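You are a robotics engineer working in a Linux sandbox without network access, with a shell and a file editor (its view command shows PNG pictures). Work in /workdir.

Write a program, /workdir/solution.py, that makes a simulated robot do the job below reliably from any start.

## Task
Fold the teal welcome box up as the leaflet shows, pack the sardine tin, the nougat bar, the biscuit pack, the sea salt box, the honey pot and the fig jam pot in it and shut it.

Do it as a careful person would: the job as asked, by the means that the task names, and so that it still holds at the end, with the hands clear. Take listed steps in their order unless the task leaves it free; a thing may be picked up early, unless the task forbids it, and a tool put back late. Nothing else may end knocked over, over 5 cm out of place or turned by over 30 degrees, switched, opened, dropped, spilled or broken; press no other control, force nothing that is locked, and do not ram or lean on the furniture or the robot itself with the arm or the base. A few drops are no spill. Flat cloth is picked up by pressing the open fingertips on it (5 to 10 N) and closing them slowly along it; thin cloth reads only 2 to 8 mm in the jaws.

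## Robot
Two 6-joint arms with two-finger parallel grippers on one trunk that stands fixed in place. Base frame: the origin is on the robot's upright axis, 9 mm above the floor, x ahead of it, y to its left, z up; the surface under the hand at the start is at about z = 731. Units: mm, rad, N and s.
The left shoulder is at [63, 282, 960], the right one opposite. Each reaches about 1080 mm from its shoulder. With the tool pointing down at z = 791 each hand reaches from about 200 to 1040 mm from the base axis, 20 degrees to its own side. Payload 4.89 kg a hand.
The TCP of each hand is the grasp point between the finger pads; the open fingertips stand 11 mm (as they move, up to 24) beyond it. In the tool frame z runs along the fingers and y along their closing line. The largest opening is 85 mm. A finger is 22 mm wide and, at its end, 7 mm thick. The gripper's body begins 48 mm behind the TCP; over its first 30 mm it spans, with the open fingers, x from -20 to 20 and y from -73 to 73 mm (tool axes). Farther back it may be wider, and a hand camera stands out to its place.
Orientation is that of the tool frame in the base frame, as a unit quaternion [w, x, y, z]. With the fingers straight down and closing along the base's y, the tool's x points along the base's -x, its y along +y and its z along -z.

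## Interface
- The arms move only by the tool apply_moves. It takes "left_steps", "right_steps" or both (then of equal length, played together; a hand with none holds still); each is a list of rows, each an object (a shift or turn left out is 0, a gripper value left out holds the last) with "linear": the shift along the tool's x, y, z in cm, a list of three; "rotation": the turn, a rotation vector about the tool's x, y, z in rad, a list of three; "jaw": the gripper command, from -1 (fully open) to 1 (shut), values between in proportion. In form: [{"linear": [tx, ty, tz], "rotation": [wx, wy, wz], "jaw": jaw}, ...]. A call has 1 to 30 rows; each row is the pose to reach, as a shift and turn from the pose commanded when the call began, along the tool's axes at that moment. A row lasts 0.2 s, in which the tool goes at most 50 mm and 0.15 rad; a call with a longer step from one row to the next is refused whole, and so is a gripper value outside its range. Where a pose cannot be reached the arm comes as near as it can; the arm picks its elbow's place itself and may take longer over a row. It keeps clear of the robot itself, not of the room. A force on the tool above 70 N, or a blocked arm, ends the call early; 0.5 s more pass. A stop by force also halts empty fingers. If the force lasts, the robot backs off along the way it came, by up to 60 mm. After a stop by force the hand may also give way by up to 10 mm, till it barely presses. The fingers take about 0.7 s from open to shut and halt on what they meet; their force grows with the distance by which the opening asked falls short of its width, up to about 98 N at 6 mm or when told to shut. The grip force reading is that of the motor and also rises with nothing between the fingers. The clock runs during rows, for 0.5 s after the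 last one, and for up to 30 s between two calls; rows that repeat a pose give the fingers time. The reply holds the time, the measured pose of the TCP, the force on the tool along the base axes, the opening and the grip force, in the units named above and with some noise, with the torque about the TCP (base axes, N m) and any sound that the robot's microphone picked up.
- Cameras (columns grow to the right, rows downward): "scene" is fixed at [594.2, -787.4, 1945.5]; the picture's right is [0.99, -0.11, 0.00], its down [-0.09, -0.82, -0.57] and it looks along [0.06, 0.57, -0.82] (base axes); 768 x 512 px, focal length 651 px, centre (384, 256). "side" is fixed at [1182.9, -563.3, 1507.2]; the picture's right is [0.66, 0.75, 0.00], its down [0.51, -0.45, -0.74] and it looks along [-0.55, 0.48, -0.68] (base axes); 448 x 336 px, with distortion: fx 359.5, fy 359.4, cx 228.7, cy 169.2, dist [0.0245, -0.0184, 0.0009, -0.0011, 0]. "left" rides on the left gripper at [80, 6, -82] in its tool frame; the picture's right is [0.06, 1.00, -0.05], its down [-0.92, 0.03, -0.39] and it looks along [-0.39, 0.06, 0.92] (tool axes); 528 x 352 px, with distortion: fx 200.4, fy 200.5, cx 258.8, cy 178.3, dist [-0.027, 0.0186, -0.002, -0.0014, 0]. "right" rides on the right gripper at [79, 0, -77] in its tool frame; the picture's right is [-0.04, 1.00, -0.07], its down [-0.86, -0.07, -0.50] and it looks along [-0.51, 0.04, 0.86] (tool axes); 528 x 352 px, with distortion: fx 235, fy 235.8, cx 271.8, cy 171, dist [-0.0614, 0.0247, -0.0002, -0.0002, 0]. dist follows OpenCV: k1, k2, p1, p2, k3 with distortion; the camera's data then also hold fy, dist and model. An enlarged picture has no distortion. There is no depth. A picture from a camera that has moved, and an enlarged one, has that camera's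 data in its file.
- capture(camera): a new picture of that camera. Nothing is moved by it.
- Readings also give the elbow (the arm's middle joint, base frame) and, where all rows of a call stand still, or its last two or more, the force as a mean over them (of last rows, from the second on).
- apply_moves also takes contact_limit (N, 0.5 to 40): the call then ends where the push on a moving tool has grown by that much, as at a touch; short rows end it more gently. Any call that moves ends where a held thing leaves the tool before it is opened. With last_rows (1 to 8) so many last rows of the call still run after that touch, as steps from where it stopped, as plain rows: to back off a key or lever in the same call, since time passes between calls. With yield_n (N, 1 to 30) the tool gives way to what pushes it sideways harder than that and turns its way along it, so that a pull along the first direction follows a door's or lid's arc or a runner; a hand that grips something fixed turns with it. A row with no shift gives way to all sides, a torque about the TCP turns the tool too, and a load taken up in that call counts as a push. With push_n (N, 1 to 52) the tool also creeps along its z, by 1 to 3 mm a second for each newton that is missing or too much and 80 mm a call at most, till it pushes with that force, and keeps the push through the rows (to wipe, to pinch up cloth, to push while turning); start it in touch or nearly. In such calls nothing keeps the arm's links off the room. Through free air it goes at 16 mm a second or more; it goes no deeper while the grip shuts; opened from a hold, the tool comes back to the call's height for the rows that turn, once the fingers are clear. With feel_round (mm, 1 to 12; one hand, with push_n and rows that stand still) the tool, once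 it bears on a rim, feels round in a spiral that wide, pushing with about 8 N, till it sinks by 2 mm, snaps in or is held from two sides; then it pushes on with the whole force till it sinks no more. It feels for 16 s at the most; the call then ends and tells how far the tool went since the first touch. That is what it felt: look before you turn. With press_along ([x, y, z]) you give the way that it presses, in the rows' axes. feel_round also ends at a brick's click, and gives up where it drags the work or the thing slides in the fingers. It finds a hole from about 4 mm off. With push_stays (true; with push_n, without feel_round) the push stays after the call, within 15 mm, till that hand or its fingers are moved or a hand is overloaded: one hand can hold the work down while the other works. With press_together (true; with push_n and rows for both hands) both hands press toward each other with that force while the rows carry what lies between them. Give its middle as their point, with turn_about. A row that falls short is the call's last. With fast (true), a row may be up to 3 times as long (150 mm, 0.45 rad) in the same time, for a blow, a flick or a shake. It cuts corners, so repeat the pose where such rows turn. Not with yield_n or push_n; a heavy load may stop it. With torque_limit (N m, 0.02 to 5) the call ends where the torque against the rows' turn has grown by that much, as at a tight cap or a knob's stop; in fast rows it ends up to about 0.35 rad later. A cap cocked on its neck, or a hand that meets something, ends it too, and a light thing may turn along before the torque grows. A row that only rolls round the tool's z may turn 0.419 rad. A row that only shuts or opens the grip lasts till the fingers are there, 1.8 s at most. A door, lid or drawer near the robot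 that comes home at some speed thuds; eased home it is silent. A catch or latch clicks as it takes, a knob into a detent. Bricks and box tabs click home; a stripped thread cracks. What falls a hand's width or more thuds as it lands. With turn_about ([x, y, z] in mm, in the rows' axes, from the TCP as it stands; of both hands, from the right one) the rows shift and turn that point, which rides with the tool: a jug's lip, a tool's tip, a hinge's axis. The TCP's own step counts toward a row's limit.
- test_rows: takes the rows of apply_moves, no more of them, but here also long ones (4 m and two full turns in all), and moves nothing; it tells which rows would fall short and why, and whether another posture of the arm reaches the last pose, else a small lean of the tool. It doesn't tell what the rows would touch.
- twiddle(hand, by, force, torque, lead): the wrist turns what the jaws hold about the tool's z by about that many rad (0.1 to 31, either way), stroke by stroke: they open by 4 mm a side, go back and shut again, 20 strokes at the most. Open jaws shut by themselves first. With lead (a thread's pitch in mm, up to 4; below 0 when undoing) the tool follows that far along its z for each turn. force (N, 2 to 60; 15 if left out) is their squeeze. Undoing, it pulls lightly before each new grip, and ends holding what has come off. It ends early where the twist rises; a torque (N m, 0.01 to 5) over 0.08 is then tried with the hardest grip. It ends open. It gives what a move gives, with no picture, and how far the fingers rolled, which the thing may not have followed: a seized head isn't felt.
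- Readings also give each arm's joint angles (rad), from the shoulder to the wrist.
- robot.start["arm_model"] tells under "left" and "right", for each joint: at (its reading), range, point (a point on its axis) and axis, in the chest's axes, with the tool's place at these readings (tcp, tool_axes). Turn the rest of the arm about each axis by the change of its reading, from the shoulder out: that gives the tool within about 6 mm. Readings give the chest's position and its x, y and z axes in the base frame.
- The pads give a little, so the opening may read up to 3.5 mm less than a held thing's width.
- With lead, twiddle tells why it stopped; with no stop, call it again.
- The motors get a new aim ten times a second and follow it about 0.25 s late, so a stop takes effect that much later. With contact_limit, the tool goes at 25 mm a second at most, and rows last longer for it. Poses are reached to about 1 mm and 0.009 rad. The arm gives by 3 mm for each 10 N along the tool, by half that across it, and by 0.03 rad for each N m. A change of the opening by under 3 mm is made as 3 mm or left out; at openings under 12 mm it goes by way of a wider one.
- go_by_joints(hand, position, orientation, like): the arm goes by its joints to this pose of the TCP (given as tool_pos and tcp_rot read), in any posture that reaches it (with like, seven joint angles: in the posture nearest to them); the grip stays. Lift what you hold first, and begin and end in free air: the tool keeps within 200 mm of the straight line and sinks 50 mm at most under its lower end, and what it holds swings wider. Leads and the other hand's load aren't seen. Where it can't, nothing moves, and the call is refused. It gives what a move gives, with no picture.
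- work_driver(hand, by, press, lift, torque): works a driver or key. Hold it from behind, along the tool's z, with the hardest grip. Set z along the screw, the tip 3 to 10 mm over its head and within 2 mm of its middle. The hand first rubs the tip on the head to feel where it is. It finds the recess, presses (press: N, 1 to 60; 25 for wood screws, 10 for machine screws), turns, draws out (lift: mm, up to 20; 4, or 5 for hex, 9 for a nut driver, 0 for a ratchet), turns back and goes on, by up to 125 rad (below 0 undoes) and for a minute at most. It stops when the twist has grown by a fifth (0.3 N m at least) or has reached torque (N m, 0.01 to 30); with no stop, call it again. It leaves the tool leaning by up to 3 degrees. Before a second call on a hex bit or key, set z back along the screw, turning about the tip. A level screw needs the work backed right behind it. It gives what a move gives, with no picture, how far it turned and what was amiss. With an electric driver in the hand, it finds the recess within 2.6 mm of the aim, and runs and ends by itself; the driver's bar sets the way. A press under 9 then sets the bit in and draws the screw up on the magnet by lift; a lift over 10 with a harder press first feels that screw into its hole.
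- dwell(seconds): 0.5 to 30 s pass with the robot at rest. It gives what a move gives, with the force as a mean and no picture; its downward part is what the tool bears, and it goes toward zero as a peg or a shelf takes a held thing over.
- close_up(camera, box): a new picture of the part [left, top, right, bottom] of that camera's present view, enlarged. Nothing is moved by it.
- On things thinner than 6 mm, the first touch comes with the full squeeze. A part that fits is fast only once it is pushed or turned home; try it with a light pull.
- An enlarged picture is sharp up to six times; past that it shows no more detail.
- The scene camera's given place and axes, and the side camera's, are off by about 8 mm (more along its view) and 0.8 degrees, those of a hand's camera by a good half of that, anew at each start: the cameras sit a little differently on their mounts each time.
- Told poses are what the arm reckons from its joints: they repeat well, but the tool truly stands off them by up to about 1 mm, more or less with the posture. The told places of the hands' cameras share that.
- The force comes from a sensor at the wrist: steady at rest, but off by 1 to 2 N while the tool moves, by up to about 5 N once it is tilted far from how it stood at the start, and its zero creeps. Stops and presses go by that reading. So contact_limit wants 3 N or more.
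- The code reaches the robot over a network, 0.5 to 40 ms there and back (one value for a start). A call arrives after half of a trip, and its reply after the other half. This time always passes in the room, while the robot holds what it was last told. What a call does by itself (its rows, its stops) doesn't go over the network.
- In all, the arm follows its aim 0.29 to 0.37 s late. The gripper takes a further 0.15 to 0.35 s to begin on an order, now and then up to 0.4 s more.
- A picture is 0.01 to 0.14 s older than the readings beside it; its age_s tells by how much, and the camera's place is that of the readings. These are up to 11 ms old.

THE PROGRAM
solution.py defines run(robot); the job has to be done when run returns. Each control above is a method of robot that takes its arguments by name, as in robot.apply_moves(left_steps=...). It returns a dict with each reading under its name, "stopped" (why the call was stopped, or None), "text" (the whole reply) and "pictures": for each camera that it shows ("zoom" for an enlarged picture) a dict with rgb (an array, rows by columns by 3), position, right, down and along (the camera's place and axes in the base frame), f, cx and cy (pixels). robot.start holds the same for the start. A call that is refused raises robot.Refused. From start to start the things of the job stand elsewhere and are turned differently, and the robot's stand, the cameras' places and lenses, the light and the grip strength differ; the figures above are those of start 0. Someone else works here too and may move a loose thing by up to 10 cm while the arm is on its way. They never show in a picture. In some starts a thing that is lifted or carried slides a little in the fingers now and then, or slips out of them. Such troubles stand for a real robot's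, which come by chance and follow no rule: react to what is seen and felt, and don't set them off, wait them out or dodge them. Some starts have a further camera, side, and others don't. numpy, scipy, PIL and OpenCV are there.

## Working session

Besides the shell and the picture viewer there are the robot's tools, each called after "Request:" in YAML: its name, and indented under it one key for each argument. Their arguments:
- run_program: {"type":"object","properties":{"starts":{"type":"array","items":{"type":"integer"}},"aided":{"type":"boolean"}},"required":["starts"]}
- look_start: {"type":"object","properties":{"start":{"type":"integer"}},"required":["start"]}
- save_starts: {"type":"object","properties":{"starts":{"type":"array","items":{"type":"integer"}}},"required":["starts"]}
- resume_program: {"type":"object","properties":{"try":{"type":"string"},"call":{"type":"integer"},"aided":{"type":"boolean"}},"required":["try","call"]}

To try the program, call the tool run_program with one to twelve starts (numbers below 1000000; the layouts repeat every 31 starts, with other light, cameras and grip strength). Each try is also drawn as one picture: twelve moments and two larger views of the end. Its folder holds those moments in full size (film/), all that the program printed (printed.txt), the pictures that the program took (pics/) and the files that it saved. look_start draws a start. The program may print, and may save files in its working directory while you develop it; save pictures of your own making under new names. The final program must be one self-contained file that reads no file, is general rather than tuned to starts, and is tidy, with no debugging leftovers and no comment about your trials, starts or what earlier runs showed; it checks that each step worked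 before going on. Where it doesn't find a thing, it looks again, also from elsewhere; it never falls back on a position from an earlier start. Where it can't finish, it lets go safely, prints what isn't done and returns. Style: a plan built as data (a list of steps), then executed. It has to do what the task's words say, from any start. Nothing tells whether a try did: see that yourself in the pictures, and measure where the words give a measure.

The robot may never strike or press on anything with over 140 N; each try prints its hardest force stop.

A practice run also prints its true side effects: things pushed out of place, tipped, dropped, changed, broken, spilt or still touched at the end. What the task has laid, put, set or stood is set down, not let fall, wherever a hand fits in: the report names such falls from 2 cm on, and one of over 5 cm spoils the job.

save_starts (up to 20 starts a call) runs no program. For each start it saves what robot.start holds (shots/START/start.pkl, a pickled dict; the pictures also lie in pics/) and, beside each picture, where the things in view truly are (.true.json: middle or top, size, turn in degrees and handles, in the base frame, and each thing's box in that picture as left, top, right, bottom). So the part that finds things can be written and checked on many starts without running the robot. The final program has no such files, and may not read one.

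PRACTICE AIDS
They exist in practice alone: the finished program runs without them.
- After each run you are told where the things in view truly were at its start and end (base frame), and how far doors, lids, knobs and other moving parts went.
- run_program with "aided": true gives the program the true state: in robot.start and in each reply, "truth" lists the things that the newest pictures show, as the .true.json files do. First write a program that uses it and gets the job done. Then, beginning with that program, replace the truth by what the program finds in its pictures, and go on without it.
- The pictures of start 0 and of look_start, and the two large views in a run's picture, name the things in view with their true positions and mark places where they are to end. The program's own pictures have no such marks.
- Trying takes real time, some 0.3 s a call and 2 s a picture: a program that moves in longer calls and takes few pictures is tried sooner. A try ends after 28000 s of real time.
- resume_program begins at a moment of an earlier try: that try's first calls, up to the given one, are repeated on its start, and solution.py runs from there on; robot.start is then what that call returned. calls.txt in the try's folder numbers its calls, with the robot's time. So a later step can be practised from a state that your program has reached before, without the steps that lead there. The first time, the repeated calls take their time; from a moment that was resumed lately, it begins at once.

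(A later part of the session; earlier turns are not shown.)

```bash
cd /workdir && ls && cat src/p1_core.py
```

```text
dev
mont.py
pics
runs
shots
solution.py
src
start0
tools_truth.py
"""Fold the teal welcome box, pack six things in it and shut it.

Most poses are given in the box frame: its origin lies on the table under the middle of the box's
floor, x points to the robot, y to the lid (the robot's right) and z up. Units: mm, degrees, N.
A pose is (fingertip, rotation matrix, opening); an opening of None leaves the jaws as they are.
"""
from dataclasses import dataclass, replace
from itertools import product

import cv2
import numpy as np
from scipy.optimize import least_squares
from scipy.spatial.transform import Rotation

X, Y, Z = np.eye(3)
HANDS = ("left", "right")
OTHER = {"left": "right", "right": "left"}
SIDE = {"left": -1, "right": 1}


class Trouble(Exception):
    """A step did not work."""


class Dropped(Trouble):
    """The carried thing left the fingers."""


# ---------------------------------------------------------------------------------- geometry

def vec(*values):
    return np.array(values, float)


def cos_sin(angle):
    return np.cos(np.radians(angle)), np.sin(np.radians(angle))


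def heading(v):
    return np.degrees(np.arctan2(v[1], v[0]))


def wrap(angle, period=360):
    return (angle + period / 2) % period - period / 2


def turn(axis, angle):
    return Rotation.from_rotvec(np.radians(angle) * axis).as_matrix()


def upright(angle):
    """The direction in the y-z plane that lies this far above +y."""
    return vec(0, *cos_sin(angle))


def tool(spin=0.0, lean_x=0.0, lean_y=0.0):
    """Fingers down, the camera turned from +x by spin, the wrist leaning toward +x and +y."""
    return turn(vec(-lean_y, lean_x, 0), 1) @ turn(Z, spin) @ np.diag([1.0, -1.0, -1.0])


def spin_and_lean(rot):
    """The inverse of tool()."""
    up = -rot[:, 2]
    lean = np.degrees(np.arccos(np.clip(up[2], -1, 1))) * up[:2] / max(np.hypot(*up[:2]), 1e-9)
    return vec(heading(turn(vec(lean[1], -lean[0], 0), 1) @ rot[:, 0]), *lean)


@dataclass
class Frame:
    """An upright frame, given in the robot's base frame."""
    origin: np.ndarray
    yaw: float

    @property
    def rot(self):
        c, s = cos_sin(self.yaw)
        return np.array([[c, -s, 0], [s, c, 0], [0, 0, 1]])

    def to_base(self, points):
        return self.origin + np.asarray(points, float) @ self.rot.T

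    def from_base(self, points):
        return (points - self.origin) @ self.rot

    def moved(self, x, y, yaw=0.0, z=0.0):
        return Frame(self.to_base((x, y, z)), self.yaw + yaw)


# ---------------------------------------------------------------------------------- the robot

PAD = 11.0  # half the width of a finger
SHUT_TIP = np.array([(x, side * y, z) for x in (-PAD, PAD) for side in (-1, 1)
                     for y, z in ((7, 0), (12.5, -6))])
WRIST, WRIST_OFFSET, WRIST_LINK, ARM_SPAN = 242.0, 133.6, 100.0, 806.0


def tip_length(gap):
    """How far the fingertips stand beyond the TCP at this opening."""
    return np.sqrt(57.15 ** 2 - (gap / 2 - 5.2) ** 2) - 32.9


def against(point, normal, rot):
    """The pose in which the shut fingers just touch a face at this point."""
    corners = SHUT_TIP @ rot.T
    height = corners @ normal
    weight = np.exp((height.min() - height) / 1.5)
    touching = weight @ corners / weight.sum()
    return point - touching - normal * (height.min() - touching @ normal), rot, 0


class Arms:
    """Moves the hands along lists of poses in the box frame."""

    def __init__(self, robot):
        self.robot = robot
        self.state = robot.start
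        self.frame = Frame(vec(760, 0, 740), 180.0)
        chest, axes = vec(*self.state["chest position"]), np.array(self.state["chest axes"])
        self.shoulder = {hand: chest + robot.start["arm_model"][hand]["point"][0] @ axes for hand in HANDS}
        self.aim = {hand: self.tcp(hand) for hand in HANDS}
        self.gap = {hand: min(self.width(hand), 85.0) for hand in HANDS}
        self.pressing = set()
        self.clicks = 0

    def tcp(self, hand):
        w, x, y, z = self.state[hand + "_tcp_rot"]
        return vec(*self.state[hand + "_tool_pos"]), Rotation.from_quat([x, y, z, w]).as_matrix()

    def pose(self, hand):
        """The measured fingertip and rotation."""
        tcp, rot = self.tcp(hand)
        return self.frame.from_base(tcp + tip_length(self.gap[hand]) * rot[:, 2]), self.frame.rot.T @ rot

    def width(self, hand):
        return self.state[hand + "_width"]

    def force(self, hand):
        return vec(*self.state[hand + "_wrist_force"]) @ self.frame.rot

    def posture(self, hand, tcp, rot):
        """The arm's heading, its stretch and its last joint's angle at a pose in the base frame."""
        wrist = tcp - WRIST * rot[:, 2] - self.shoulder[hand]
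        offset = SIDE[hand] * WRIST_OFFSET
        ahead = np.sqrt(max(wrist[:2] @ wrist[:2] - offset ** 2, 1.0))
        pan = heading(wrist) - heading((ahead, offset))
        across = vec(*cos_sin(pan + 90), 0)
        link = np.cross(rot[:, 2], across)
        link /= np.linalg.norm(link)
        stretch = np.linalg.norm(wrist - offset * across - WRIST_LINK * link)
        return pan, stretch, heading(-link @ rot)

    def lack(self, hand, pose, frame=None):
        """How much too far away a pose is; below zero it can be reached."""
        frame = frame or self.frame
        rot = frame.rot @ pose[1]
        tcp = frame.to_base(pose[0]) - tip_length(pose[2] or 0) * rot[:, 2]
        _, stretch, roll = self.posture(hand, tcp, rot)
        return stretch - ARM_SPAN if abs(roll) < 168 else np.inf

    def least_lean(self, hand, path_of):
        """The least lean toward the robot at which the hand reaches all of path_of(lean)."""
        for lean in range(0, 31, 3):
            if all(self.lack(hand, pose) < 0 for pose in path_of(lean)):
                return lean
        raise Trouble(f"the {hand} hand cannot reach its work")

    def _rows(self, paths, step):
        """Cut equally long lists of poses into rows (tcp, rotation, opening) in the base frame."""
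        def numbers(hand, tip, rot, gap):
            home = self.posture(hand, tip - tip_length(gap) * rot[:, 2], rot)[0] + 180
            spin, *lean = spin_and_lean(rot)
            return vec(*tip, home + wrap(spin - home), *lean, gap)

        now = {}
        for hand in paths:
            tcp, rot = self.aim[hand]
            now[hand] = numbers(hand, tcp + tip_length(self.gap[hand]) * rot[:, 2], rot, self.gap[hand])
        rows = {hand: [] for hand in paths}
        for poses in zip(*paths.values()):
            goal, count = {}, 1
            for hand, (tip, rot, gap) in zip(paths, poses):
                self.gap[hand] = self.gap[hand] if gap is None else float(np.clip(gap, 0, 85))
                goal[hand] = numbers(hand, self.frame.to_base(tip), self.frame.rot @ rot, self.gap[hand])
                change = goal[hand] - now[hand]
                spin, lean = np.radians([abs(change[3]), np.hypot(*change[4:6])])
                angle = np.sqrt(spin ** 2 + lean ** 2 + spin * lean)
                length = np.linalg.norm(change[:3]) + 24 * angle + 0.15 * abs(change[6])
                count = max(count, int(np.ceil(max(length / step, angle / 0.14))))
            for hand, pose in zip(paths, poses):
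                for q in np.linspace(now[hand], goal[hand], count + 1)[1:]:
                    rot = tool(*q[3:6])
                    rows[hand].append((q[:3] - tip_length(q[6]) * rot[:, 2], rot,
                                       None if pose[2] is None else self.gap[hand]))
            now = goal
        return rows

    def _step(self, hand, row):
        tcp, rot = self.aim[hand]
        step = {"linear": (rot.T @ (row[0] - tcp) / 10).tolist(),
                "rotation": Rotation.from_matrix(rot.T @ row[1]).as_rotvec().tolist()}
        return step if row[2] is None else {**step, "jaw": 1 - 2 * row[2] / 85}

    def move_together(self, paths, step=45.0, wait=0, carrying=False, **options):
        rows = {hand: path + path[-1:] * wait for hand, path in self._rows(paths, step).items()}
        while any(rows.values()):
            steps = {hand + "_steps": [self._step(hand, row) for row in rows[hand][:30]] for hand in rows}
            self.state = self.robot.apply_moves(**steps, **options)
            stopped, text = self.state["stopped"], self.state["text"]
            self.clicks += sum(line.count("click") for line in text.splitlines() if line.startswith("heard"))
            short = "out of reach" in text or "passed its limit" in text
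            for hand in rows:
                lost_aim = stopped or short or "push_n" in options
                self.aim[hand] = self.tcp(hand) if lost_aim else rows[hand][:30][-1][:2]
            done = 30
            if stopped and "held thing" in stopped:
                if carrying:
                    raise Dropped("it slipped out of the fingers")
                # Card that lay against both fingers counts as held: go on from that row.
                done = int(stopped.split()[3].rstrip(":")) - 1
            elif stopped or short:
                raise Trouble(stopped or "a pose was out of reach")
            rows = {hand: path[min(done, len(path) - bool(stopped)):] for hand, path in rows.items()}

    def move(self, hand, *poses, **options):
        self.move_together({hand: poses}, **options)

    def settle(self, hand):
        """In free air: count further moves from where the hand really is."""
        self.aim[hand] = self.tcp(hand)

    def route(self, hand, pose, height):
        """Straight up to the height, across, and straight down to the pose."""
        tip, rot = self.pose(hand)
        return [(vec(*tip[:2], max(tip[2], height)), rot, None),
                (vec(*pose[0][:2], max(pose[0][2], height)), pose[1], pose[2]), pose]

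    def travel(self, hand, pose, height=95.0, **options):
        self.move(hand, *self.route(hand, pose, height), wait=1, **options)
        self.settle(hand)

    def rest_pose(self, hand):
        """Out of the other hand's way, with a view of the hand's own half of the table."""
        place = self.frame.from_base(vec(600, -SIDE[hand] * 400, self.frame.origin[2] + 330))
        return place, self.frame.rot.T @ tool(180, -10), 85

    def rest(self, *hands, height=180.0):
        self.move_together({hand: self.route(hand, self.rest_pose(hand), height) for hand in hands}, wait=1)
        for hand in hands:
            self.settle(hand)

    def touch(self, hand, place, rot):
        """Set the shut fingers on the flat card; returns the force reading from before the touch."""
        self.travel(hand, against(vec(*place, 14), Z, rot))
        free = self.force(hand)
        for depth in (-3, -7, -11):
            self.move(hand, against(vec(*place, depth), Z, rot), step=4)
            if (self.force(hand) - free)[2] > 5:
                return free
        raise Trouble("the card is not felt where it was seen")

    def press(self, hand, place, rot, force):
        """Hold the card down, with no sideways push, until the hand is moved again."""
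        free, shift = self.touch(hand, place, rot), np.zeros(3)
        self.settle(hand)
        self.pressing.add(hand)
        for _ in range(3):
            self.move(hand, (self.pose(hand)[0] + shift, rot, None), wait=4,
                      push_n=force, push_stays=True, press_along=(-Z @ rot).tolist())
            felt = self.force(hand) - free
            if np.hypot(*felt[:2]) < 3 and felt[2] > 0.8 * force:
                break
            shift = vec(*felt[:2], 0) / 3.5

    def lift_off(self, hand):
        if hand in self.pressing:
            self.pressing.remove(hand)
            self.settle(hand)
            tip, rot = self.pose(hand)
            self.move(hand, (tip + 100 * Z, rot, None), step=25, wait=1)
            self.settle(hand)
```

```bash
cd /workdir && cat src/p3_fold.py; nproc; free -g
```

```text
# ---------------------------------------------------------------------------------- folding

PRY_GAP = 26.0
GIVE = 0.36  # mm that a hand gives way for each newton across it
FLOOR_HOLD = ((0, -50), tool(-90, 0, -8))


def pry_poses(hand):
    """Where the fingers stand, upright, to lift the far side, the front and the lid off the table."""
    return {"far side": (vec(-SIDE_EDGE - 18, SIDE[hand] * 45, 0), tool(), PRY_GAP),
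            "front": (vec(0, FRONT_EDGE - 18, 0), tool(-90), PRY_GAP),
            "lid": (vec(0, FLAP_EDGE + 18, 0), tool(-90), PRY_GAP)}


def pry(arms, hand, edge, inward, lean, rot, lift, push):
    """Get the fingers under a flat panel: one drags its edge up, the other takes it over lower down.

    The wrist leans along `lean` meanwhile. Returns the edge's point as it was felt.
    """
    half = PRY_GAP / 2 + 7
    sense = -lean @ np.cross(Z, inward)
    first, second = (PAD * inward - half * lean) @ rot, (PAD * inward + half * lean) @ rot
    roll = np.degrees(np.arcsin(lift / (2 * half)))
    level = turn(Z, -4 * sense) @ rot
    raised = turn(inward, roll * sense) @ level
    swapped = turn(inward, roll * sense) @ turn(Z, 4 * sense) @ rot

    def corner_at(point, pose_rot=level, corner=first):
        return point - pose_rot @ corner, pose_rot, PRY_GAP

    start = edge - half * lean
    arms.travel(hand, corner_at(start - 7 * inward + 8 * Z))
    arms.move(hand, corner_at(start - 7 * inward - Z), corner_at(start + 3 * inward - Z), step=4)
    felt = arms.pose(hand)[0] + level @ first
    pressed = felt + inward * push * GIVE
    beside = pressed + 2 * half * cos_sin(roll)[0] * lean
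    arms.move(hand, corner_at(pressed - 0.3 * Z),
              corner_at(pressed + (lift + 0.5) * Z + 0.7 * inward, raised),
              corner_at(beside + Z + 0.7 * inward, swapped, second), step=2.2)
    return felt + half * lean


def hold_floor(job, hand):
    """Hold the flat blank down, the wrist leaning out of the other hand's way."""
    if hand not in job.arms.pressing:
        job.arms.lift_off(OTHER[hand])
        job.arms.travel(OTHER[hand], (vec(-30, -SIDE[hand] * 150, 150), tool(0, 10), PRY_GAP))
        place = vec(0, SIDE[hand] * 58, 0)
        lean = job.arms.least_lean(hand, lambda lean: [(place, tool(0, lean, SIDE[hand] * 25), 0)])
        job.arms.press(hand, place[:2], tool(0, lean, SIDE[hand] * 25), 50)
        job.eyes.track_box(OTHER[hand])


def angle_from_above(job, hand, panel, point):
    """Hover with the camera over the point and measure the panel's angle."""
    place = point + vec(-35, 0, 55)
    lean = job.arms.least_lean(hand, lambda lean: [(place, tool(0, lean), 0)])
    job.arms.travel(hand, (place, tool(0, lean), None), 80)
    return job.eyes.measure_angle(hand, panel)


def fold_side(job, panel, sign):
    """Lift a side wall and bend it well past upright, so that it stays up when it springs back."""
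    arms, rot = job.arms, tool()
    free_hands = [hand for hand in HANDS if hand not in arms.pressing]
    hand = min(free_hands, key=lambda hand: arms.lack(hand, pry_poses(hand)["far side"]))
    hold_floor(job, OTHER[hand])
    y, hinge, depth, bend = SIDE[hand] * 45, HALF_X, 9.0, 156

    def on_face(angle, radius, gap=None, deeper=0.0):
        c, s = cos_sin(angle)
        return vec(sign * (hinge + PAD + radius * c + 1.5 * s), y, 1.5 + radius * s - 1.5 * c - deeper), rot, gap

    def under_edge(angle):
        c, s = cos_sin(angle)
        return vec(sign * (hinge + PAD + 46.5 * c + 1.5 * s), y, 49.5 * s - 7), rot, None

    for push in (12, 15, 18, 20):
        if job.angles[panel] < 15:
            edge = pry(arms, hand, vec(sign * SIDE_EDGE, y, 0), -sign * X, SIDE[hand] * Y, rot, 7, push)
            hinge = sign * edge[0] - WALL
        else:
            arms.travel(hand, (vec(sign * (SIDE_EDGE + 16), y, 4), rot, PRY_GAP), 75)
        arms.move(hand, *map(under_edge, (12, 20, 30, 40, 50, 60)), on_face(75, 40), on_face(90, 37))
        arms.move(hand, on_face(95, 39, 0))
        for _ in range(6):
            arms.move(hand, *(on_face(angle, 40) for angle in (112, 125, 140)), on_face(bend, 40, None, depth), step=15)
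            lag = arms.pose(hand)[0][2] - on_face(bend, 40)[0][2]
            if lag < 2 - depth:
                break
            depth = min(14.0, depth + 0.7 * (lag - 2.7))
        arms.move(hand, *(on_face(angle, 37) for angle in (120, 100, 80, 65)))
        if angle_from_above(job, hand, panel, vec(sign * HALF_X, y, 50)) > 83:
            return
        bend += 3 * (job.angles[panel] > 15)
    raise Trouble(f"the {panel} does not stay up")


def fold_ear(job, panel, sign, hand):
    """Swing an ear of a standing side wall inward, far enough to stay across the box."""
    arms, end, bend = job.arms, SIDE[hand], 160
    hinge = vec(sign * HALF_X, end * EAR_HINGE, 22)

    def on_face(angle, lean, radius=38):
        c, s = cos_sin(angle)
        normal = vec(sign * c, end * s, 0)
        return against(hinge + radius * vec(-sign * s, end * c, 0) + 1.5 * normal, normal, tool(0, lean))

    lean = arms.least_lean(hand, lambda lean: [(on_face(-55, lean)[0] + 60 * Z, tool(0, lean), 0)])
    for _ in range(3):
        start = max(job.angles[panel] - 35, -55) if job.angles[panel] > 20 else -55
        arms.travel(hand, on_face(start, lean), 75)
        angles = [*np.arange(start + 15, bend, 15), *[bend, 140, 120, 140] * 3, *np.linspace(bend, 60, 6)]
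        arms.move(hand, *(on_face(angle, lean) for angle in angles), step=25)
        if angle_from_above(job, hand, panel, vec(sign * 70, end * 100, 50)) > (80 if hand == "left" else 84):
            return
        bend += 4
    raise Trouble(f"the {panel} does not stay in")


def hook_front(job):
    """Lift the front panel, bend its top over first and then raise the wall; returns its hinge's y."""
    arms, rot = job.arms, tool(-90)
    for push in (12, 15, 18):
        hinge = pry(arms, "left", vec(0, FRONT_EDGE, 0), Y, X, rot, 12, push)[1] - HALF_Y - FRONT_EDGE

        def circle(angle, radius=78, y=0.0, z=1.5):
            return y - radius * cos_sin(angle)[0], z + radius * cos_sin(angle)[1]

        way = [(-100 * cos_sin(angle)[0], 103 * cos_sin(angle)[1] - 12) for angle in (12, 20, 28)]
        way += [circle(angle, 53, -46, 2 - (angle - 40) / 12) for angle in (50, 65, 76)]
        way += [*map(circle, (52, 62, 72, 82, 90, 100, 110, 117)), (41, 60), (43, 50), (43, 50), (43, 50), (41, 60)]
        way += [*map(circle, (117, 100, 85)), (-30, 78), (-60, 75), (-70, 110)]
        arms.move("left", *((vec(0, hinge + y - PAD, z), rot, None) for y, z in way))
        arms.move("left", (vec(0, hinge - 90, 110), tool(0, 0, -30), 47), wait=1)
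        arms.settle("left")
        if job.eyes.measure_front("left") > 20:
            return hinge
    raise Trouble("the front wall does not come up")


def roll_front(job):
    """Roll the inner wall over the ears and pinch it home, till its tabs click into the floor."""
    arms = job.arms
    hinge = hook_front(job)

    def inner_tip(y, z, lean, gap):
        return vec(0, hinge + y, z) - gap / 2 * upright(lean), tool(0, 0, -lean), gap

    def folding(angle, lean):
        c, s = cos_sin(angle)
        y = 6.8 + 33 * c + s
        return inner_tip(y, 50.7 - 33 * s - 1.5 * c, lean, (y + 2.5) / cos_sin(lean)[0])

    clicks = arms.clicks
    for _ in range(2):
        arms.travel("left", inner_tip(-60, 75, 30, 47), 100)
        over = ((-30, 77), (-10, 78), (10, 75), (26, 66), (35, 57), (39, 49))
        arms.move("left", *(inner_tip(y, z, 30, 47) for y, z in over), step=7)
        for angle, lean in ((15, 24), (30, 18), (45, 12), (60, 6)):
            arms.move("left", folding(angle, lean), step=3, wait=1)
        for y, z in ((22, 17), (19, 17), (16, 18), (13, 19), (10, 20), (7, 21)):
            arms.move("left", inner_tip(y, z, 0, y + 1.5), step=3, wait=2)
        arms.move("left", inner_tip(12, 21, 0, 20), wait=3)
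        top = vec(0, hinge + 11, 0)
        arms.move("left", inner_tip(12, 70, 0, 20), (top + 70 * Z, tool(), 0), step=20, wait=2)
        arms.move("left", (top + 40 * Z, tool(), None), step=5)
        arms.move("left", (top + 90 * Z, tool(), None))
        if arms.clicks >= clicks + 2:
            job.angles.update(dict.fromkeys(LOCKED, 90.0))
            return
    raise Trouble("the inner wall's tabs did not click home")


def hold_tray(job, force):
    """Hold the tray down with the left hand, just behind the front wall."""
    if "right" in job.arms.pressing:
        job.arms.lift_off("right")
        job.arms.travel("right", (vec(-30, 180, 150), tool(0, 10), 0))
    if "left" not in job.arms.pressing:
        job.arms.press("left", *FLOOR_HOLD, force)
        job.eyes.track_box("right")


def raise_back(job):
    """Lift the lid by its end and swing it up, which bends the back wall upright."""
    arms, rot = job.arms, tool(-90)
    corner = vec(0, -PAD, 14) @ rot

    def at_edge(angle, lean, radius):
        leaning = turn(X, -lean) @ rot
        return HALF_Y * Y + radius * upright(angle) - leaning @ corner, leaning, None

    arc = [(20, 35), (30, 30), (45, 20), (60, 10), (75, 5)]
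    for push in (8, 11, 14):
        length = pry(arms, "right", vec(0, FLAP_EDGE, 0), -Y, X, rot, 14, push)[1] - HALF_Y
        way = [(8, 0), (9, 35), *arc, (90, 0), (90, 0), (90, 0), *arc[::-1]]
        arms.move("right", *(at_edge(angle, lean, length - 2.8) for angle, lean in way),
                  at_edge(18, 35, length + 30), step=25)
        arms.travel("right", (vec(0, 330, 230), tool(0, 0, 25), 85), 200)
        if job.eyes.measure_angle("right", "back wall") > 12:
            return
    raise Trouble("the back wall does not come up")


LID_PLANE = 96.7  # y of the lid while it is held upright


def wing_path(sign, lean, angles):
    """The left fingers' poses on the outer face of a wing of the upright lid."""
    poses = []
    for angle in angles:
        c, s = cos_sin(angle)
        normal = vec(sign * s, c, 0)
        point = vec(sign * (LID_HALF + 30 * c), LID_PLANE - 30 * s, 155) + 1.5 * normal
        poses.append(against(point, normal, turn(X, 45) @ tool(0, lean)))
    return poses


def wing_lean(arms):
    return arms.least_lean("left", lambda lean: [(vec(-135, 135, 215), turn(X, 45) @ tool(0, lean), 0)])


def take_lid(job):
    """Scoop the leaning lid up between the right fingers and grip it upright, across the flap's crease."""
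    arms = job.arms
    rot = tool(0, wing_lean(arms))
    low = min(job.angles["back wall"] - 8, 14)

    def lower_tip(angle, tilt, depth, gap=85):
        lean = 90 - angle + tilt
        point = vec(0, HALF_Y, 1.5) + (FLAP_EDGE - HALF_Y - depth) * upright(angle) + 1.5 * upright(angle - 90)
        return point - gap / 2 * upright(-lean), turn(X, -lean) @ rot, gap

    way = [(40, -30, -12), (26, -30, -12), (low, -30, -12), (low, -25, 15), (24, -15, 15), (36, -5, 15),
           (48, 0, 25), (60, 0, 35), (72, 0, 45, 60), (82, 0, 55, 20)]
    arms.move("right", *(lower_tip(*point) for point in way), step=30)
    grip = vec(0, LID_PLANE, 197.5)
    arms.move("right", (grip, rot, 12), (grip, rot, 0), wait=4)
    if not 1.5 < arms.width("right") < 5:
        raise Trouble("the lid is not between the fingers")
    job.angles.update({"back wall": 76.0, "lid": 14.0})
    arms.lift_off("left")


def fold_wing(job, panel, sign):
    """Hook a wing forward by its top edge, then bend it almost flat onto the lid."""
    arms, bend = job.arms, 165
    lean = wing_lean(arms)
    rot = turn(X, 45) @ tool(0, lean)

    def beside(out, y, z):
        return vec(sign * (LID_HALF + out), LID_PLANE + y, z), rot, 0

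    for _ in range(3):
        arms.travel("left", beside(45, -90, 210), 200)
        if job.angles[panel] < 55:
            hook = (40, 35, 215), (40, 35, 181), (42, 5, 179), (34, -20, 170), (22, -28, 158)
            arms.move("left", beside(*hook[0]))
            arms.move("left", *(beside(*point) for point in hook[1:]), step=8)
        else:
            arms.move("left", *wing_path(sign, lean, [50]))
        angles = [*np.linspace(90, bend, 6), *[140, 115, 140, bend] * 3, *np.linspace(bend, 65, 6)]
        arms.move("left", *wing_path(sign, lean, angles), step=15)
        arms.move("left", beside(35, -90, 200), (vec(sign * LID_HALF - 55, -10, 200), rot, 0), wait=1)
        if job.eyes.measure_angle("left", panel) > 86:
            return
        bend += 4
    raise Trouble(f"the {panel} does not stay in")


def fold_flap(job):
    """Take the flap alone and turn it over while the lid is laid back; it is left springy."""
    arms = job.arms
    rot = tool(0, wing_lean(arms))
    hold_tray(job, 20)
    x, y, z = arms.pose("right")[0]
    arms.move("right", (vec(x, y - 3, z), rot, 12), wait=3)
    arms.move("right", (vec(x, y - 3, 226), rot, 12), (vec(x, y, 226), rot, 0), step=20, wait=4)
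    start = heading((y - HALF_Y, 211))

    def holding(lid, flap, gap=None, out=14):
        along = lid + 90 - start + flap
        return vec(x, HALF_Y, 1.5) + 211.3 * upright(lid) + out * upright(along), turn(X, along - 90) @ rot, gap

    way = (70, 20), (60, 32), (50, 45), (42, 58), (35, 70), (27, 85), (20, 100), (17, 117)
    arms.move("right", *(holding(*point) for point in way), step=15)
    held = 1.5 < arms.width("right") < 6
    arms.move("right", holding(20, 100), holding(24, 80), holding(27, 58), step=15)
    arms.move("right", holding(27, 58, 50), wait=3)
    arms.move("right", holding(27, 58, 50, 70))
    arms.travel("right", (vec(20, 250, 230), tool(0, 15), 85), 200)
    job.angles.update({"lid": 3.0, "flap": 58.0})
    job.eyes.measure_angle("right", "back wall")
    if not held or job.eyes.measure_angle("right", "flap") < 35:
        raise Trouble("the flap is not folded")
    arms.lift_off("left")


def shut_lid(job):
    """The right hand swings the lid down while the left tucks the flap in and then presses it flush."""
    arms, facing = job.arms, tool(-90, 0, -6)

    def on_lid(wall, lid, radius, lean=45):
        normal = upright(wall + lid - 90)
        point = vec(0, HALF_Y, 1.5) + WALL * upright(wall) + radius * upright(wall + lid) + 1.5 * normal
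        return against(point, normal, tool(0, 0, lean))

    def face_at(y, z):
        return vec(0, y, z) + PAD * facing[:, 0], facing, 0

    def on_flap(flap):
        tip = vec(0, HALF_Y, 1.5 + WALL) + LID * upright(158) + FLAP * upright(158 + flap) + 1.5 * upright(68 + flap)
        return face_at(tip[1], tip[2] - 7)

    for _ in range(3):
        arms.travel("left", (vec(-30, -90, 170), tool(0, 10), 0), 170)
        job.eyes.track_box("left")
        arms.travel("left", face_at(-125, 85), 120)
        low = min(job.angles["back wall"] - 6, 18)
        arms.travel("right", on_lid(low, 3, 215, 60), 200)
        arms.move("right", on_lid(low, 3, 150, 60), step=20)
        way = (35, 6, 150, 55), (55, 10, 150), (75, 14, 150), (86, 22, 150), (89, 35, 140), (89, 45, 120), (89, 55, 100), (89, 70, 80)
        arms.move("right", *(on_lid(*point) for point in way), step=15)
        arms.move("left", *map(on_flap, (50, 60, 70, 80, 90, 100)), face_at(-73, 62), step=5)
        arms.move_together({"right": [on_lid(89, 76, 80), on_lid(89, 80, 80), on_lid(89, 85, 80)],
                            "left": [face_at(-73, 56), face_at(-74, 56), face_at(-76, 56)]}, step=2.5)
        arms.move("left", face_at(-95, 57), step=8)
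        arms.travel("left", (vec(0, -55, 100), tool(-90), 0), 105)
        free = arms.force("left")
        for z in (74, 66, 58, 52.5):
            arms.move("left", (vec(0, -55, z), tool(-90), 0), step=6)
            if (arms.force("left") - free)[2] > 6:
                break
        arms.move_together({hand: [(arms.pose(hand)[0] + vec(0, SIDE[hand] * 70, 70), arms.pose(hand)[1], 0),
                                   (vec(0, SIDE[hand] * 260, 220), arms.pose(hand)[1], 0)] for hand in HANDS}, step=25)
        arms.rest("right")
        arms.travel("left", (vec(60, -110, 150), tool(-45, 15, -15), 85), 150)
        if job.eyes.lid_is_shut("left"):
            return
    raise Trouble("the lid does not stay shut")

2
               total        used        free      shared  buff/cache   available
Mem:               3           0           3           0           0           3
Swap:              0           0           0
```

```bash
cd /workdir && cat dev/lib0.py && ls dev runs | head -100
```

```text
import numpy as np, cv2, pickle
from scipy.spatial.transform import Rotation as Rot, Slerp
from PIL import Image
np.set_printoptions(precision=1,suppress=True,linewidth=200)
TIP=24.0; HIDE=('IW','FW','WT','LFE','RFE','LS','RS')
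def tiplen(w): return 24-56.9+np.sqrt(57.15**2-(w/2-5.2)**2)
def V(*a): return np.array(a,float)
def unit(v): v=np.asarray(v,float); return v/np.linalg.norm(v)
def rot(axis,deg): return Rot.from_rotvec(unit(axis)*np.radians(deg)).as_matrix()
def q2R(q): return Rot.from_quat([q[1],q[2],q[3],q[0]]).as_matrix()
X,Y,Z=np.eye(3)
def axes(z,x):
    z=unit(z); x=np.asarray(x,float); x=unit(x-z*(x@z)); return np.column_stack([x,np.cross(z,x),z])
class Rig:
    def __init__(s,robot):
        s.r=robot; s.last=robot.start; s.cmd={}; s.jaw={}; s.T={}; s.n=0
        for h in('left','right'):
            s.cmd[h]=s.meas(h); s.jaw[h]=85.
        s.note(robot.start)
    def note(s,r):
        if 'left_tool_pos' in r: s.last=r
        s.fresh=[]
        for t in r.get('truth') or []: s.T[t['name']]=t; s.fresh.append(t)
    def meas(s,h): return V(*s.last[h+'_tool_pos']),q2R(s.last[h+'_tcp_rot'])
    def force(s,h): return V(*s.last[h+'_wrist_force'])
    def frame(s):
        b=s.T['teal welcome box']; s.O=V(*b['centre'][:2],b['foot_top_z'][0]); s.B=rot(Z,b['yaw'])
    def W(s,p,R,w=0): R=s.B@R; return s.O+s.B@V(*p)-tiplen(w)*R[:,2],R
    def tip(s,h,cmd=False):
        p,R=s.cmd[h] if cmd else s.meas(h); return s.B.T@(p+tiplen(s.jaw[h])*R[:,2]-s.O)
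    def rows(s,paths,**kw):
        n=max(len(p) for p in paths.values())
        for i in range(0,n,30):
            a={}; end={}
            for h,P in paths.items():
                P=(P+[P[-1]]*(n-len(P)))[i:i+30]; p0,R0=s.cmd[h]; L=[]
                for p,R,j in P:
                    d=dict(linear=list(R0.T@(p-p0)/10),rotation=list(Rot.from_matrix(R0.T@R).as_rotvec()))
                    if j is not None: d['jaw']=j
                    L.append(d)
                a[h+'_steps']=L; end[h]=P[-1][:2]
            r=s.r.apply_moves(**a,**kw); s.note(r)
            for h in paths: s.cmd[h]=s.meas(h) if r['stopped'] or 'push_n' in kw else end[h]
            for l in r['text'].split('\n'):
                if not l.startswith(('t:','left_','right_','left joints','right joints','chest','stopped')): print('   >>',l[:230])
            if 'out of reach' in r['text'] or 'passed its limit' in r['text']: raise RuntimeError('short')
            if r['stopped'] and 'held thing' in r['stopped']:
                k=i+int(r['stopped'].split()[3])-1
                return s.rows({h:(P[min(k,len(P)-1):]) for h,P in paths.items()},**kw)
            if r['stopped']: print('STOP',r['stopped'][:100]) if 'as was asked' not in r['stopped'] else 0; return r
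        return r
    def go(s,step=40,turn=.14,hold=0,kw={},**goals):
        """goals: hand=[(tip in box frame,R in box frame[,width]),...]"""
        goals={h:(g if isinstance(g,list) else [g]) for h,g in goals.items()}
        m=max(len(g) for g in goals.values()); cur={h:(s.tip(h,True),s.B.T@s.cmd[h][1]) for h in goals}; paths={h:[] for h in goals}
        for k in range(m):
            G={h:g[min(k,len(g)-1)] for h,g in goals.items()}; n=1
            for h,g in G.items():
                a=Rot.from_matrix(cur[h][1].T@g[1]).magnitude()
                n=max(n,int(np.ceil((np.linalg.norm(V(*g[0])-cur[h][0])+a*TIP)/step-1e-6)),int(np.ceil(a/turn)))
            for h,g in G.items():
                w=Rot.from_matrix(cur[h][1].T@g[1]).as_rotvec()
                for i in range(1,n+1):
                    t=i/n; j=None if len(g)<3 else 1-2*g[2]/85; wd=s.jaw[h] if len(g)<3 else s.jaw[h]*(1-t)+t*g[2]
                    paths[h].append((*s.W(cur[h][0]*(1-t)+t*V(*g[0]),cur[h][1]@Rot.from_rotvec(w*t).as_matrix(),wd),j))
                cur[h]=(V(*g[0]),g[1])
                if len(g)>2: s.jaw[h]=g[2]
        for h in paths: paths[h]+=[paths[h][-1]]*hold
        return s.rows(paths,**kw)
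    def say(s,tag='',hands=('left','right')):
        print(tag,'t%.0f'%s.last['t'],*['%s tip%s err%s F%s w%.1f'%(h[0],s.tip(h),s.tip(h)-s.tip(h,True),s.B.T@s.force(h),s.last[h+'_width']) for h in hands],s.ang())
    def ang(s):
        ab=lambda n:''.join(w[0] for w in n.split()[3:]).upper() if n!='teal welcome box lid' else 'LID'
        o=' '.join('%s=%.0f'%(ab(t['name']),t['now']) for t in s.fresh if 'now' in t and abs(t['now'])>0.6 and ab(t['name']) not in HIDE)
        for t in s.fresh:
            if t['name']=='teal welcome box': o+=' box%s %s tilt%s'%(s.B.T@(V(*t['centre'])-s.O),t['yaw'],t['tilt'])
        return o
    def zoom(s,p=(0,0,20),r=170,cam='scene',tag=''):
        c=CAMS[cam]; d=s.O+s.B@V(*p)-c['position']; z=d@c['along']; u=c['cx']+c['f']*(d@c['right'])/z; v=c['cy']+c['f']*(d@c['down'])/z; k=c['f']*r/z
        H,Wd=c['rgb'].shape[:2]
        q=s.r.close_up(camera=cam,box=[int(max(0,u-k)),int(max(0,v-k*2/3)),int(min(Wd,u+k)),int(min(H,v+k*2/3))]); s.note(q); print('  zoom',tag,s.ang()); return q

    def hold(s,h,p,R,n=30):
        s.go(**{h:[((p[0],p[1],90),R,0),((p[0],p[1],10),R)]}); f0=s.force(h)
        s.go(**{h:((p[0],p[1],-5),R)},step=1.5,kw=dict(contact_limit=4))
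        kw=dict(push_n=n,push_stays=True,press_along=list(R.T@-Z))
        s.go(**{h:(s.tip(h,True),R)},hold=4,kw=kw)
        for i in range(2):
            f=s.B.T@(s.force(h)-f0); 
            if np.hypot(*f[:2])<3: break
            s.go(**{h:(s.tip(h,True)+V(f[0],f[1],0)/3.5,R)},hold=3,kw=kw)
        print('hold',s.B.T@(s.force(h)-f0),s.tip(h))
    def release(s,h,up=90):
        s.go(**{h:(s.tip(h,True)+Z*up,s.B.T@s.cmd[h][1])}); print('rel err',s.tip(h)-s.tip(h,True)); s.cmd[h]=s.meas(h)
D=axes(-Z,X)
def cs(t): return np.cos(np.radians(t)),np.sin(np.radians(t))
dev:
cam.py
e1.py
e10.py
e2.py
e3.py
e4.py
e5.py
e6.py
e7.py
e8.py
e9.py
lib0.py
steps0.py
steps1.py
steps2.py
steps3.py
steps4.py
steps5.py
steps6.py
top.py

runs:
003_start5
004_start3
005_start3
006_start3
007_start3
008_start3
009_start17
010_start13
011_start13
012_start13
013_start13
014_start13
015_start13
016_start13
017_start13
018_start13
019_start13
020_start13
021_start13
022_start13
023_start13
024_start13
025_start13
026_start13
027_start13
028_start13
029_start13
030_start13
031_start13
032_start13
033_start1
033_start12
033_start14
033_start22
033_start7
033_start9
034_start13
035_start13
036_start13
037_start13
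038_start13
039_start13
040_start13
041_start13
```

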